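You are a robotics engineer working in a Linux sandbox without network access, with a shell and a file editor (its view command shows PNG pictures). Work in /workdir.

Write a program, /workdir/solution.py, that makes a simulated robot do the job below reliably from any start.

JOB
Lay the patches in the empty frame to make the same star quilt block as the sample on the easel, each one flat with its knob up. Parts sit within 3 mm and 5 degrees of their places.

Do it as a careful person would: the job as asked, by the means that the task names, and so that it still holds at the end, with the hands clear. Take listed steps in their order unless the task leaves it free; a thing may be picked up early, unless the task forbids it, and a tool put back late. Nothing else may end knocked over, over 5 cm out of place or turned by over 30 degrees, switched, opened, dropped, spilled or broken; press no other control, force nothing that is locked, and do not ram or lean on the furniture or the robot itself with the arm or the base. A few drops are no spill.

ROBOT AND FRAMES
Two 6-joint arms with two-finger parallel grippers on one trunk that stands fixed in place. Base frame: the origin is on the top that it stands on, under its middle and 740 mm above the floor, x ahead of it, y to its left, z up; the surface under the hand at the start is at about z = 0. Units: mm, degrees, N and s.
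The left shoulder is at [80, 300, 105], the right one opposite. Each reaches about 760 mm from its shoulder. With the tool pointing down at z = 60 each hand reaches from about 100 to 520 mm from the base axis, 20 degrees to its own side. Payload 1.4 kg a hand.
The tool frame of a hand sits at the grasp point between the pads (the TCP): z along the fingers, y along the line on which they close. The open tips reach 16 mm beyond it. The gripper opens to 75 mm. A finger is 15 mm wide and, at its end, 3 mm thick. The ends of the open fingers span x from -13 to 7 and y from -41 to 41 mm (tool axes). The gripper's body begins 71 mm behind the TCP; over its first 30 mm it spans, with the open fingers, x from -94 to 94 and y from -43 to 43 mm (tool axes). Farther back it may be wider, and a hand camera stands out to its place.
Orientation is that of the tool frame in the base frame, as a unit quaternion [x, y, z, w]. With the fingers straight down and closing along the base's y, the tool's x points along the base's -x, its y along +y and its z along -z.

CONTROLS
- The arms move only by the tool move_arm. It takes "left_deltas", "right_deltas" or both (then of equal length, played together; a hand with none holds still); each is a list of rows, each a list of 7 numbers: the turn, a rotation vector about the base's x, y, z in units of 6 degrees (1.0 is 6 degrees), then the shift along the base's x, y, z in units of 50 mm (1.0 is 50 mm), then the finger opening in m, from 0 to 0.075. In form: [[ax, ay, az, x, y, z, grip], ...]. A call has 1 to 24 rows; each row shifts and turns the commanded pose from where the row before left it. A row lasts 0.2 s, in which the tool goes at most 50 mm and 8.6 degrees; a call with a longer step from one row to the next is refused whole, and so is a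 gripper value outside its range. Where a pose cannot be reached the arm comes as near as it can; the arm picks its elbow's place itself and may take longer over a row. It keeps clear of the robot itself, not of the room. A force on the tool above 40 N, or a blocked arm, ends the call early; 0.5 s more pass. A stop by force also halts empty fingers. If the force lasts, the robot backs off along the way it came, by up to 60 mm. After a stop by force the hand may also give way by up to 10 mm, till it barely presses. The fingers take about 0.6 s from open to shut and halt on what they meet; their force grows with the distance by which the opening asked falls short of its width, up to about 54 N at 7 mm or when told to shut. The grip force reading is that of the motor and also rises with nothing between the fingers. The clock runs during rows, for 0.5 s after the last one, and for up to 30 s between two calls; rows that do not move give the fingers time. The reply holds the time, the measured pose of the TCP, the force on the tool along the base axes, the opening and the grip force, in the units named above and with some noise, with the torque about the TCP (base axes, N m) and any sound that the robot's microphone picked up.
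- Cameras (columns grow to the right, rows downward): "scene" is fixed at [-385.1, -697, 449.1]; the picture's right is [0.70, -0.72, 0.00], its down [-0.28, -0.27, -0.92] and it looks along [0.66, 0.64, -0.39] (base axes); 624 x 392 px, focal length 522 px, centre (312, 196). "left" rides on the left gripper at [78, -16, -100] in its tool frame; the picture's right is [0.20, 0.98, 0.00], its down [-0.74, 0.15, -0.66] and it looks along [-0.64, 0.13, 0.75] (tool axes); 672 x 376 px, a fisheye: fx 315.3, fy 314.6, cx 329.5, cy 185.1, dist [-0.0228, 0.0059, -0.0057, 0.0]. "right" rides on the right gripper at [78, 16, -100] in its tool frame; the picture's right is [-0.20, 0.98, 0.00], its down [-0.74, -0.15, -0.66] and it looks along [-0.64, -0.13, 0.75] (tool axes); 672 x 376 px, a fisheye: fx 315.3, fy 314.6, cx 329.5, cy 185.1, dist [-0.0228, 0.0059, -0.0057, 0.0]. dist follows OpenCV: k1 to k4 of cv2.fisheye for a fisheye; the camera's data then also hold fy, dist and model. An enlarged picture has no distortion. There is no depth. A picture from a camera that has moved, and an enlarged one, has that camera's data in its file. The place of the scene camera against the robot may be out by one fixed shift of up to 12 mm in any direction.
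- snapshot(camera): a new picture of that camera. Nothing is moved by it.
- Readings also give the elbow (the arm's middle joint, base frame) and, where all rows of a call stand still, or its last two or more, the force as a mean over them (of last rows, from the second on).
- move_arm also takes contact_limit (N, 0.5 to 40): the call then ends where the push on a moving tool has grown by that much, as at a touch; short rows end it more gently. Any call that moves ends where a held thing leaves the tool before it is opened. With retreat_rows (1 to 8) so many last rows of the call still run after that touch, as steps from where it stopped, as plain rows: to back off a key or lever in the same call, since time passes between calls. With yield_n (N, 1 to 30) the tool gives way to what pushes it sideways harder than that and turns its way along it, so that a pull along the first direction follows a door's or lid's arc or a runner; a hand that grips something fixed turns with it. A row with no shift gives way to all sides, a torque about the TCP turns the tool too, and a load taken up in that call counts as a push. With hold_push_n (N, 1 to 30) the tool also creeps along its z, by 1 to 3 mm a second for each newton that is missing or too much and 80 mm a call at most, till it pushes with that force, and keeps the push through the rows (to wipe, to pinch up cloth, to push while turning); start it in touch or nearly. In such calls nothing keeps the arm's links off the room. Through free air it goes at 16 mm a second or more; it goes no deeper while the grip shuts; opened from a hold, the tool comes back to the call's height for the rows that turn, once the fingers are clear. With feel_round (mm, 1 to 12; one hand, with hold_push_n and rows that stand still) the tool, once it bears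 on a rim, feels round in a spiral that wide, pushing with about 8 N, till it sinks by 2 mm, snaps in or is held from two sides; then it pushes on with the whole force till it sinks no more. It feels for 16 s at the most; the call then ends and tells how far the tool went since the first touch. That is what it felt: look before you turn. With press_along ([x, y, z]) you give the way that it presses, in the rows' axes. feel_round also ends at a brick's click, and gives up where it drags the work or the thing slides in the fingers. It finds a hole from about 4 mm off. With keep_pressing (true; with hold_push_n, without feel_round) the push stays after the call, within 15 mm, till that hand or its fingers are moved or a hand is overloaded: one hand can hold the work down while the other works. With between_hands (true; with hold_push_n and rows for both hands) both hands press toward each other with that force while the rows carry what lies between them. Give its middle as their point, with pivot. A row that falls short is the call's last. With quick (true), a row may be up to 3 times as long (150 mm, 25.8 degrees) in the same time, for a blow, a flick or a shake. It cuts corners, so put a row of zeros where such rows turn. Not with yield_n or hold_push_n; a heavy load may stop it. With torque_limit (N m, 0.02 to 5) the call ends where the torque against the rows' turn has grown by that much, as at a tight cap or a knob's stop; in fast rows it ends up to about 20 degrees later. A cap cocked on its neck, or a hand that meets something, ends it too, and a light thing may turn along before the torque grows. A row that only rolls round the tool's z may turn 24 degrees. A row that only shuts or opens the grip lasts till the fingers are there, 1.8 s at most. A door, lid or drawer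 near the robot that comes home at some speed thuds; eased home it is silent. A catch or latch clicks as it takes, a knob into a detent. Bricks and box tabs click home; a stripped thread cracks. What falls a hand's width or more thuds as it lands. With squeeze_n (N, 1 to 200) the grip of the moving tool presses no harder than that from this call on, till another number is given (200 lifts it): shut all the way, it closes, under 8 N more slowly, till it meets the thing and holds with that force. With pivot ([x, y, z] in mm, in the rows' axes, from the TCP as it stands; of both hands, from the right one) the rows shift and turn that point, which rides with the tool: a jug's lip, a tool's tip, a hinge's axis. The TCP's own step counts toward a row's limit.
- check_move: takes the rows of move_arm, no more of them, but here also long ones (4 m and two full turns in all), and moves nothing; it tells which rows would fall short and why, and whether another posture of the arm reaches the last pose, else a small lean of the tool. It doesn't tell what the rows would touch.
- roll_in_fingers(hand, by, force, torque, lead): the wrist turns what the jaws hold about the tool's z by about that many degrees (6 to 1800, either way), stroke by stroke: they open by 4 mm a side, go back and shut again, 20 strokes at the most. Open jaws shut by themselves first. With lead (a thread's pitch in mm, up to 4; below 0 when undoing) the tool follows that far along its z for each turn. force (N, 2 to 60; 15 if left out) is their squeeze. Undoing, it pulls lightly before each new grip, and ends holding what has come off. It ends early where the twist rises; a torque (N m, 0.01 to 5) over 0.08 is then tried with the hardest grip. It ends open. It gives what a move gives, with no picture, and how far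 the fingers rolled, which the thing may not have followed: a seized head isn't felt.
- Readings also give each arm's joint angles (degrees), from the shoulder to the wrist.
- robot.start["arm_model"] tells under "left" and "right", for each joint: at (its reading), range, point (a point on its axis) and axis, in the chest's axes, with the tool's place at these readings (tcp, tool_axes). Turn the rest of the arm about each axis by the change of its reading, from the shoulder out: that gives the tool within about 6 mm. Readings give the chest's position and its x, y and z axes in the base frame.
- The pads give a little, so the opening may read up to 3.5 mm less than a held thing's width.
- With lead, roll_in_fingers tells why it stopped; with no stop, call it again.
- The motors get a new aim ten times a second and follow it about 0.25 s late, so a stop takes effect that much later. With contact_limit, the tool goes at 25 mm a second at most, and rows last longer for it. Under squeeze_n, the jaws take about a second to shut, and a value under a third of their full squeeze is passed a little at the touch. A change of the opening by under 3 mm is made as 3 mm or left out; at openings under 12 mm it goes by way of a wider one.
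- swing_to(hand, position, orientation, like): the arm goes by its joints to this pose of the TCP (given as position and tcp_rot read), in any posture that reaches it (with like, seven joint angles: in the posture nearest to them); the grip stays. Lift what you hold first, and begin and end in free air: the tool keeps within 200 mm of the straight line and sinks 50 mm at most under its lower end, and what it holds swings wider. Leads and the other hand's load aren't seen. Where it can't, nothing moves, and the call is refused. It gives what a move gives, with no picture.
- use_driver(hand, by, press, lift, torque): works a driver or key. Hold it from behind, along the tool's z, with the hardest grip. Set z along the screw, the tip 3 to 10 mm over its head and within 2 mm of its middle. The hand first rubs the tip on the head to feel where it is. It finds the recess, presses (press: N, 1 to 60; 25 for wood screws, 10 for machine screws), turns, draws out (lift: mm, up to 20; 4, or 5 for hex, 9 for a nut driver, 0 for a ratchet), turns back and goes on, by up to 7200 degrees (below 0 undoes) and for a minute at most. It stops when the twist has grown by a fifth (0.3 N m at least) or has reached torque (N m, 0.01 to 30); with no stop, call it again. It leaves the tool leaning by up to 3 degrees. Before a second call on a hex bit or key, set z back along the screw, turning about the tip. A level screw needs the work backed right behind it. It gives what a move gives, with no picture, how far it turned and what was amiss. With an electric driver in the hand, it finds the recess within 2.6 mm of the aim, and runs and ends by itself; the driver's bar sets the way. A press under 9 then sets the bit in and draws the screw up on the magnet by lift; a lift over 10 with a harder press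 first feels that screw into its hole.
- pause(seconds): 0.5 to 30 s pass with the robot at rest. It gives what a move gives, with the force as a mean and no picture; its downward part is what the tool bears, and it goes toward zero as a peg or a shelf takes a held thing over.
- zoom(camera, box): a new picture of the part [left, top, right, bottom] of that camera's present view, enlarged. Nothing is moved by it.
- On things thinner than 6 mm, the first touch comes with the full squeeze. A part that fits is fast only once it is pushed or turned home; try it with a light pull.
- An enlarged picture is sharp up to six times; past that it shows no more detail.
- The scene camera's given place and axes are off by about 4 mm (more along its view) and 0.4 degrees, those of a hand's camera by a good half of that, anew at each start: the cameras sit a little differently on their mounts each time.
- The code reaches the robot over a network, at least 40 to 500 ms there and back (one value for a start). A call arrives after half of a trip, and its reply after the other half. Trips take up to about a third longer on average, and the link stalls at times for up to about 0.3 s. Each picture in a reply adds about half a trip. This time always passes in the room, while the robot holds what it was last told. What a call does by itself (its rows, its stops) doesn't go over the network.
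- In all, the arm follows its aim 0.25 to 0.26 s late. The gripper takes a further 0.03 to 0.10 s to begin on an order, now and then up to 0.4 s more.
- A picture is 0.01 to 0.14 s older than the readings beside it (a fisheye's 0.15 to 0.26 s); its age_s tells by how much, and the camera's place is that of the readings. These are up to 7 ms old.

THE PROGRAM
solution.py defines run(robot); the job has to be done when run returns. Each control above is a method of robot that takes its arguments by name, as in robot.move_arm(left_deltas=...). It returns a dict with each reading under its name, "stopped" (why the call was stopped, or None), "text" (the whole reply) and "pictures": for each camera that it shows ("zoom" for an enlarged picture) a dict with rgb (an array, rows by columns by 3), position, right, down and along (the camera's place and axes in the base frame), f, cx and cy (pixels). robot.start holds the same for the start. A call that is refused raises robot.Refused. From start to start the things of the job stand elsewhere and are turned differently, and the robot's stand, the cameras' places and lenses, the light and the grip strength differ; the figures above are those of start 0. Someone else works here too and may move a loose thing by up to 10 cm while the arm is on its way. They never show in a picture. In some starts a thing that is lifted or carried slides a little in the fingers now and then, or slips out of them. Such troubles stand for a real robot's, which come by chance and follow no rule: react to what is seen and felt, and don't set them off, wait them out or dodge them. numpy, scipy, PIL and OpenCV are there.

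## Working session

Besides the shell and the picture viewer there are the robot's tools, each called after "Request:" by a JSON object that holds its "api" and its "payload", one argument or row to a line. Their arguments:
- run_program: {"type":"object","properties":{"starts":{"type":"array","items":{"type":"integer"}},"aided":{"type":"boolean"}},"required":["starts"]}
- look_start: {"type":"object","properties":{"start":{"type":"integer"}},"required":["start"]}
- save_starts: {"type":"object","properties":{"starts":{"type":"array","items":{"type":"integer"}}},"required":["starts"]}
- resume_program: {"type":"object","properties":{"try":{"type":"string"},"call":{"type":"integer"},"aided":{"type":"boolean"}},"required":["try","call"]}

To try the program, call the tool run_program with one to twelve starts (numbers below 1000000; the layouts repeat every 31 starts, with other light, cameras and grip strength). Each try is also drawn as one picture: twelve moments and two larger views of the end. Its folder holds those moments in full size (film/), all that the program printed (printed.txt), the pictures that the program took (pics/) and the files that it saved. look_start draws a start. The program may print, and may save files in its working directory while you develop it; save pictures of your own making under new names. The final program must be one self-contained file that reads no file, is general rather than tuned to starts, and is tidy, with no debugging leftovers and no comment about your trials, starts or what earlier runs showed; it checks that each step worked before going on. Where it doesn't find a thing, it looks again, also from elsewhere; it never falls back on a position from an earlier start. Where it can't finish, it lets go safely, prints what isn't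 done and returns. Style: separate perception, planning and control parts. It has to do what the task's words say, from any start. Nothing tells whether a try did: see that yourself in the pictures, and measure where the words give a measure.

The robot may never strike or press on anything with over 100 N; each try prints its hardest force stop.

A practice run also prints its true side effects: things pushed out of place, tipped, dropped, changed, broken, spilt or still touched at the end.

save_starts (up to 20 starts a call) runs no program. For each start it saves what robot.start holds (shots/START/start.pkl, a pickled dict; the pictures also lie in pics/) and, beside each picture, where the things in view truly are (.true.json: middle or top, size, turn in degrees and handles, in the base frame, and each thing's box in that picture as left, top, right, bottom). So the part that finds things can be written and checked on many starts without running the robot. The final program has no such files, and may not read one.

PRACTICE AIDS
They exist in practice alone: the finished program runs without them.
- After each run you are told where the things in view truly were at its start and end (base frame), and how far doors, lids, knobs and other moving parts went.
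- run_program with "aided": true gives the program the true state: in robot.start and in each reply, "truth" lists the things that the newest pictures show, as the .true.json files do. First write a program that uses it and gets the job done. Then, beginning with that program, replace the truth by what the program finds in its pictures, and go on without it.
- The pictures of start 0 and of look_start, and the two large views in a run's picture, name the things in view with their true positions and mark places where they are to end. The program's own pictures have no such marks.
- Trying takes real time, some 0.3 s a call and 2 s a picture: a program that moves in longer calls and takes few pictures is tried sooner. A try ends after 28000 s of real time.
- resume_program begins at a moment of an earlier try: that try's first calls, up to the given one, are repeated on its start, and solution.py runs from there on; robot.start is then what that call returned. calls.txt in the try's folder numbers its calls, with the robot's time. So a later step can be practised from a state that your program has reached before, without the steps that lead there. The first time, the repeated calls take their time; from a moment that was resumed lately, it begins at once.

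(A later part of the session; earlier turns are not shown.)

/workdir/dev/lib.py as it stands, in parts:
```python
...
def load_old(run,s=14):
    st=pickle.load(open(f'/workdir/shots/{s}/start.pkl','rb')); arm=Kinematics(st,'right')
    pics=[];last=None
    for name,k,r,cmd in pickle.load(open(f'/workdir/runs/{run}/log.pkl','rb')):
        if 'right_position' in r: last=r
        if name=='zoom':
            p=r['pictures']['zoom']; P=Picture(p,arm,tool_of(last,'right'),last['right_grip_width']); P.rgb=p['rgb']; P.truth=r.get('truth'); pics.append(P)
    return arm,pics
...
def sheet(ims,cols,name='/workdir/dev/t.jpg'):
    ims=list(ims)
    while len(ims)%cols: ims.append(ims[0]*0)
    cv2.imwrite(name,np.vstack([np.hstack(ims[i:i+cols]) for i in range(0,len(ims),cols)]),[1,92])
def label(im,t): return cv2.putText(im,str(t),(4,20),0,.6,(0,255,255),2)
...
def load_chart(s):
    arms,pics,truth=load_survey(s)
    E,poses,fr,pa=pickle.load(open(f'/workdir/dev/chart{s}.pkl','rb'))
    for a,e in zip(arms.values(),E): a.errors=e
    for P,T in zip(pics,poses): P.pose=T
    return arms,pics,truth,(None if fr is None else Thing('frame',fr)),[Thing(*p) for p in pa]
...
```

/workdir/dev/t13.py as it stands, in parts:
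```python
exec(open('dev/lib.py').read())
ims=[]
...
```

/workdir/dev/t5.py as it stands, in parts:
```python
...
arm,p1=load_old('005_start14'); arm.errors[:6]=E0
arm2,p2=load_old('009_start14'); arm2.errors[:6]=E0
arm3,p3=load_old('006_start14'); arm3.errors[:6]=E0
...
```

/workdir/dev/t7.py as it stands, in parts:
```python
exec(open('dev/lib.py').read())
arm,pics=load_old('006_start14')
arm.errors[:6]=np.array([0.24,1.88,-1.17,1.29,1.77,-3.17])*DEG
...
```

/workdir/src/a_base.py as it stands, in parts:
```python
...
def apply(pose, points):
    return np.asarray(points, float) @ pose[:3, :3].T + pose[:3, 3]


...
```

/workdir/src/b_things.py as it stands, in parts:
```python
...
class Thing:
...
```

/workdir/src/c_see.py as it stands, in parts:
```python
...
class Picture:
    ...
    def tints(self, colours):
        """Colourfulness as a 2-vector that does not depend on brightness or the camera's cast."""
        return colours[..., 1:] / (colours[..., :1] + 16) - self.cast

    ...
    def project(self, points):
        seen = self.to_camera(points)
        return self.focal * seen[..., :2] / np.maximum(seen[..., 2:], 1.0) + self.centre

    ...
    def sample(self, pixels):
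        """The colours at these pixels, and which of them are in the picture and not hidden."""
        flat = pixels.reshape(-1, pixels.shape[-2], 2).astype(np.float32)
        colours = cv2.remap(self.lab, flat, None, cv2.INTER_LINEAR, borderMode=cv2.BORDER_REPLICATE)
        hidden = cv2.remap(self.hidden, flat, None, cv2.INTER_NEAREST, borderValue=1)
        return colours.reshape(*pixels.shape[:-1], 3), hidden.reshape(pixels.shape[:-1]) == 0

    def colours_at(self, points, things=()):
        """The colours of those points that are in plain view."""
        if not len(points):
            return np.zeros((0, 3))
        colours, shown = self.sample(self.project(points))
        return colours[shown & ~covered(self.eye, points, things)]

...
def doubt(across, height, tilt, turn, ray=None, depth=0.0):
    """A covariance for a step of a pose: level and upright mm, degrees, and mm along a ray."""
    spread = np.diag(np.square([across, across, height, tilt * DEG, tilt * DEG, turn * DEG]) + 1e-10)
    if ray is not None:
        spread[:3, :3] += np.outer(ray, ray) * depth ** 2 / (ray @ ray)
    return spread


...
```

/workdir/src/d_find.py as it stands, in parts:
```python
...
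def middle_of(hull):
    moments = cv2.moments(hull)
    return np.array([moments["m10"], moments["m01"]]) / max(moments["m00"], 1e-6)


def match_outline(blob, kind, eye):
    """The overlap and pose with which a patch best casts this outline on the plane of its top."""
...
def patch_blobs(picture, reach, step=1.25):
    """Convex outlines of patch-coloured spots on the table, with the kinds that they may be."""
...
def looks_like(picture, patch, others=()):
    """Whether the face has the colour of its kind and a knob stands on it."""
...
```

View /workdir/dev/t.jpg

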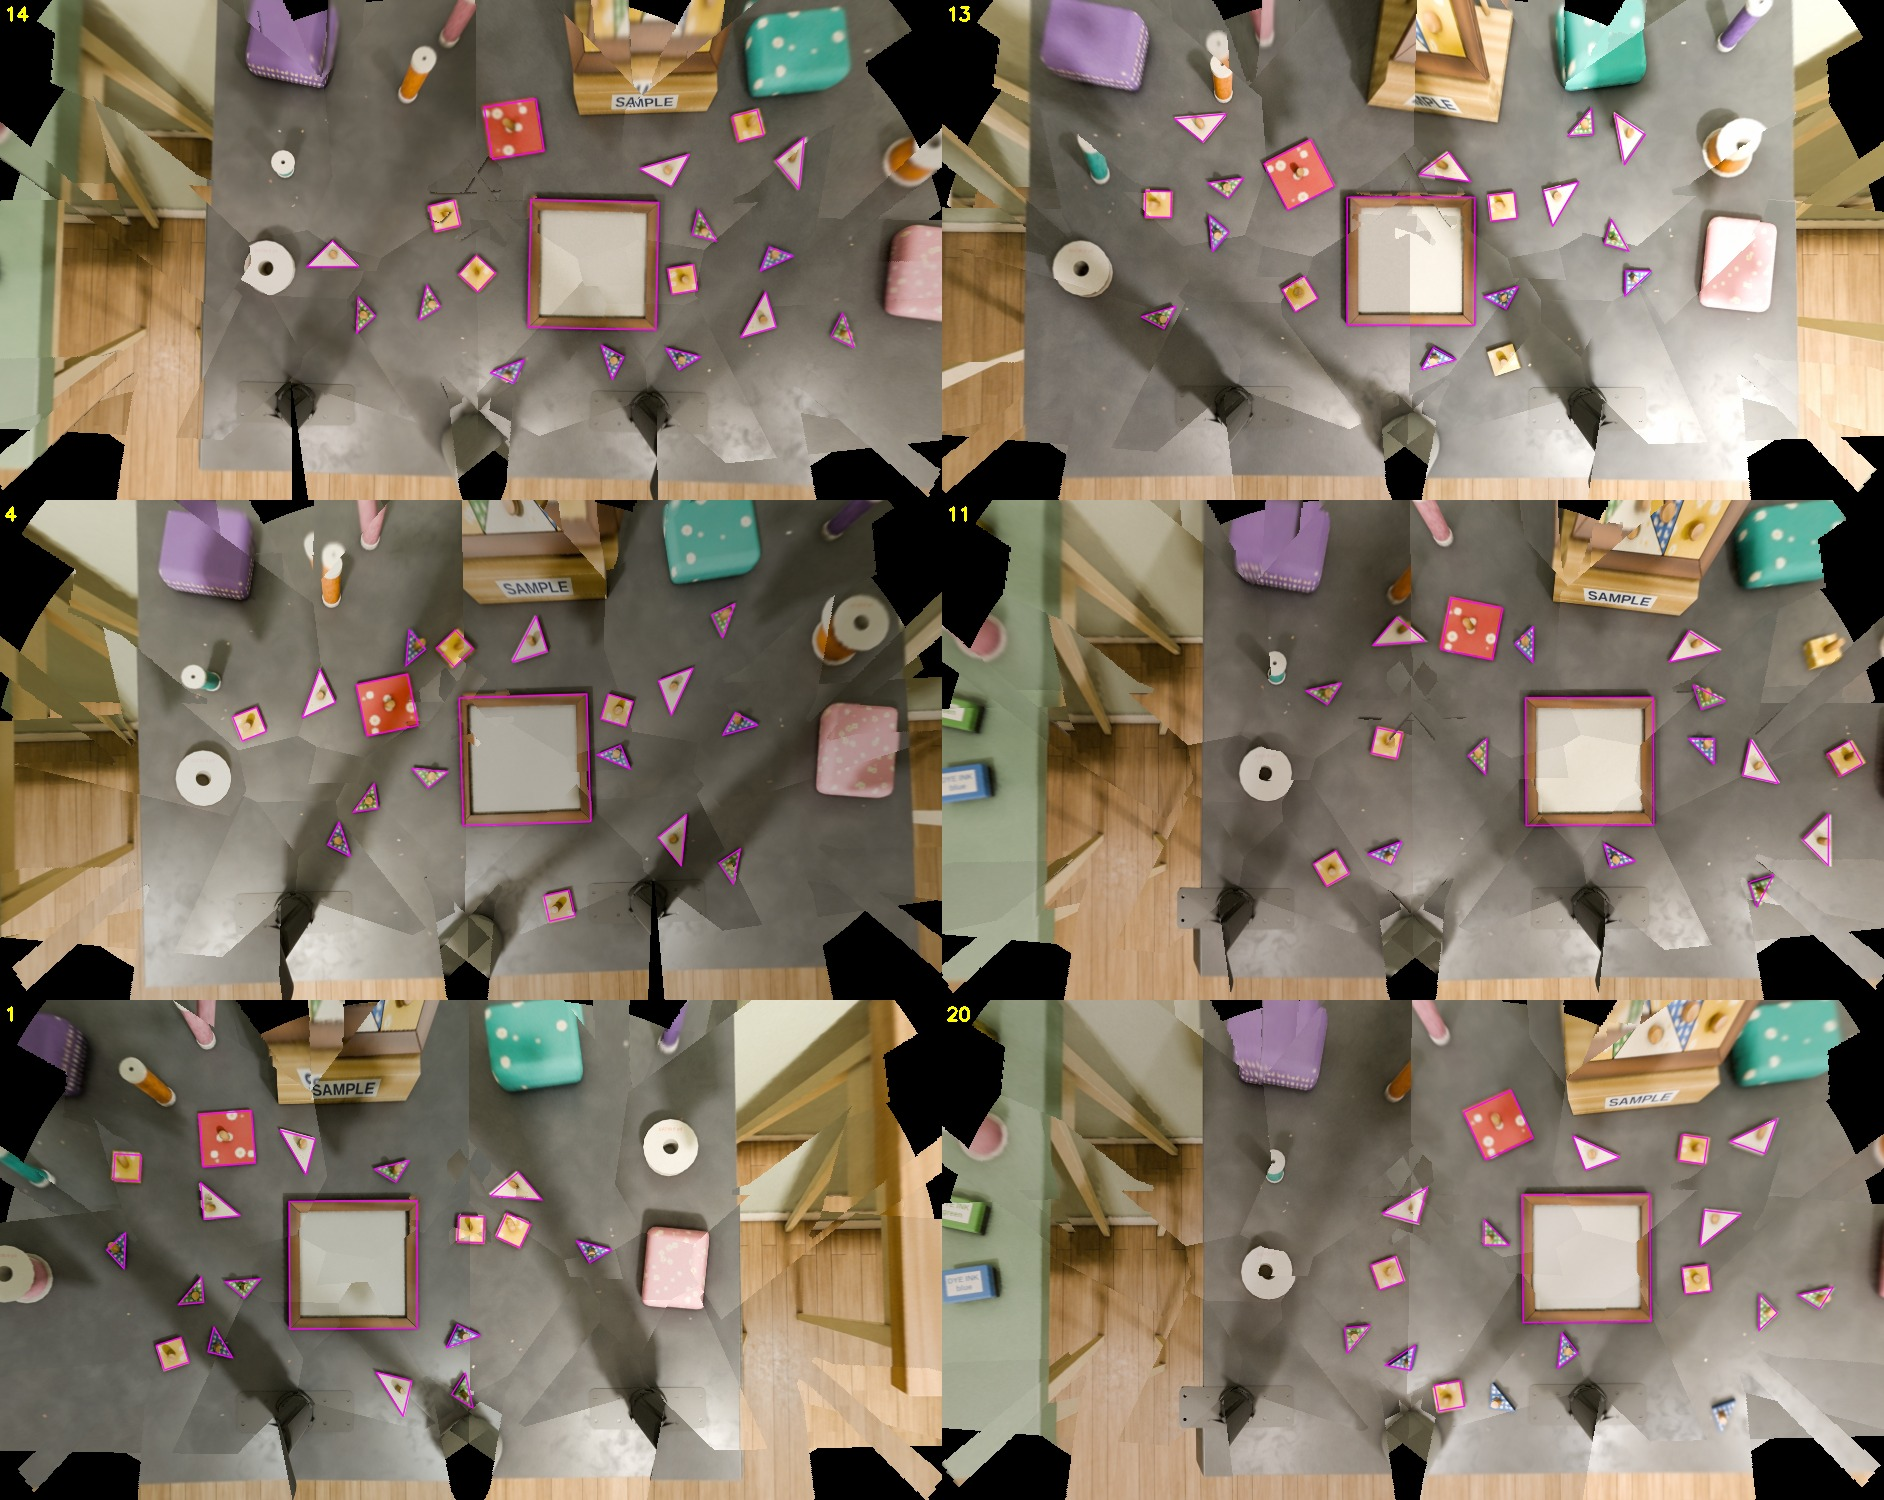

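```bash
cd /workdir && cat > dev/t14.py <<'E'
exec(open('dev/lib.py').read())
for run,pairs in (('006_start14',[(4,5),(6,7),(8,9),(10,11)]),('009_start14',[(7,8),(9,10)])):
    arm,pics=load_old(run)
    for i,j in pairs:
        A,B=pics[i],pics[j]; k=A.focal/B.focal
        M=np.array([[k,0,A.centre[0]-k*B.centre[0]],[0,k,A.centre[1]-k*B.centre[1]]],np.float32)
        b=cv2.GaussianBlur(B.lab[...,0],(0,0),1.5); W=M.copy()
        cc,W=cv2.findTransformECC(b,A.lab[...,0].copy(),W,cv2.MOTION_AFFINE,(3,50,1e-6),None,1)
        print(i,j,round(k,2),(W-M)@[336,336,1],(W[0,0]/k-1)*100,(W[1,1]/k-1)*100,A.eye-B.eye)
ims=[]
for s,pts in ((13,[(130,-160)]),(11,[(500,-705)]),(20,[(75,-150),(45,-530)])):
    arms,pics,truth,frame,patches=load_chart(s)
    for pt in pts:
        for i,P in enumerate(pics):
            if np.linalg.norm(P.eye[:2]-pt)>400: continue
            px=P.project(np.array([*pt,8.]))
            if not P.sample(px[None])[1][0]: continue
            ims.append(label(cv2.resize(cv2.getRectSubPix(np.ascontiguousarray(P.rgb[...,::-1]),(120,120),tuple(px)),(300,300)),f'{s}/{i}'))
            for blob,kinds in patch_blobs(P,400):
                if np.linalg.norm(middle_of(blob)-pt)<35:
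                    for k in kinds:
                        sh,pose=match_outline(blob,k,P.eye)
                        if pose is None: continue
                        f=fit(P,Thing(k,pose),doubt(2,1,1,6,pose[:3,3]-P.eye,4))
                        print(s,i,int(np.linalg.norm(P.eye[:2]-pt)),k,round(sh,2),looks_like(P,Thing(k,pose)),f and (round(f.support,2),round(f.shown,2),looks_like(P,Thing(k,f.pose))),np.median(P.tints(P.colours_at(apply(pose,SHAPES[k].face))),0))
sheet(ims,5)
E
python3 dev/t14.py; ls runs/010_start1 runs/010_start1/film
```

```text
4 5 0.44 [-0.07 -0.03] 0.10985136 0.30690432 [0. 0. 0.]
6 7 0.44 [-0.12  0.02] 0.20433664 0.24844408 [0. 0. 0.]
8 9 0.64 [0.07 0.13] 0.22784472 0.20596981 [0. 0. 0.]
10 11 0.44 [-0.06 -0.14] 0.031769276 0.29377937 [0. 0. 0.]
7 8 0.41 [0.11 0.04] 0.1593113 0.07754564 [ 0.  -0.1  0. ]
9 10 0.54 [0.09 0.12] 0.045621395 0.07041693 [0. 0. 0.]
13 6 323 corner 0.91 True (np.float64(0.82), 0.64, np.True_) [0.06 0.25]
13 6 323 large 0.83 False (np.float64(0.45), 0.77, np.False_) [0.04 0.15]
13 6 323 corner 0.88 False (np.float64(0.45), 0.67, np.False_) [0.05 0.18]
13 6 323 large 0.84 False (np.float64(0.3), 0.72, np.False_) [0.04 0.15]
13 16 68 corner 0.81 False (np.float64(0.74), 1.0, np.True_) [0.01 0.17]
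13 17 72 corner 0.94 True (np.float64(1.0), 1.0, np.False_) [0.06 0.21]
13 17 72 large 0.84 True (np.float64(0.59), 1.0, np.True_) [0.05 0.12]
13 19 256 corner 0.81 True (np.float64(0.84), 0.89, np.True_) [0.04 0.28]
13 19 256 large 0.83 False (np.float64(0.61), 0.79, np.True_) [-0.    0.16]
20 16 102 blue 0.97 False (np.float64(0.98), 0.94, np.False_) [ 0.01 -0.21]
20 17 126 blue 0.97 False (np.float64(0.97), 0.94, np.False_) [ 0.01 -0.23]
20 17 126 centre 0.88 False (np.float64(0.13), 1.0, np.False_) [ 0.01 -0.06]
20 14 196 blue 0.97 False (np.float64(0.9), 0.95, np.False_) [ 0.01 -0.22]
20 14 196 corner 0.83 False (np.float64(0.65), 1.0, np.False_) [ 0.   -0.17]
20 14 196 large 0.94 True (np.float64(0.38), 1.0, np.True_) [ 0.   -0.23]
20 14 196 blue 0.94 True (np.float64(0.85), 0.95, np.False_) [ 0.01 -0.25]
20 14 196 green 0.94 False (np.float64(0.85), 0.95, np.False_) [ 0.01 -0.25]
20 15 229 blue 0.96 True (np.float64(0.98), 0.94, np.False_) [-0.   -0.22]
20 15 229 corner 0.88 False (np.float64(0.51), 1.0, np.False_) [ 0.   -0.21]
20 15 229 large 0.89 False (np.float64(0.45), 0.96, np.True_) [-0.   -0.28]
20 15 229 blue 0.9 True (np.float64(0.98), 0.94, np.False_) [-0.   -0.24]
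20 15 229 green 0.9 False (np.float64(0.98), 0.94, np.False_) [-0.   -0.24]
runs/010_start1:
calls.txt
film
film.png
log.pkl
pics
printed.txt
solution.py

runs/010_start1/film:
00_0s.png
01_6s.png
02_13s.png
03_26s.png
04_34s.png
05_41s.png
06_47s.png
07_55s.png
08_63s.png
09_75s.png
10_82s.png
11_83s.png
```

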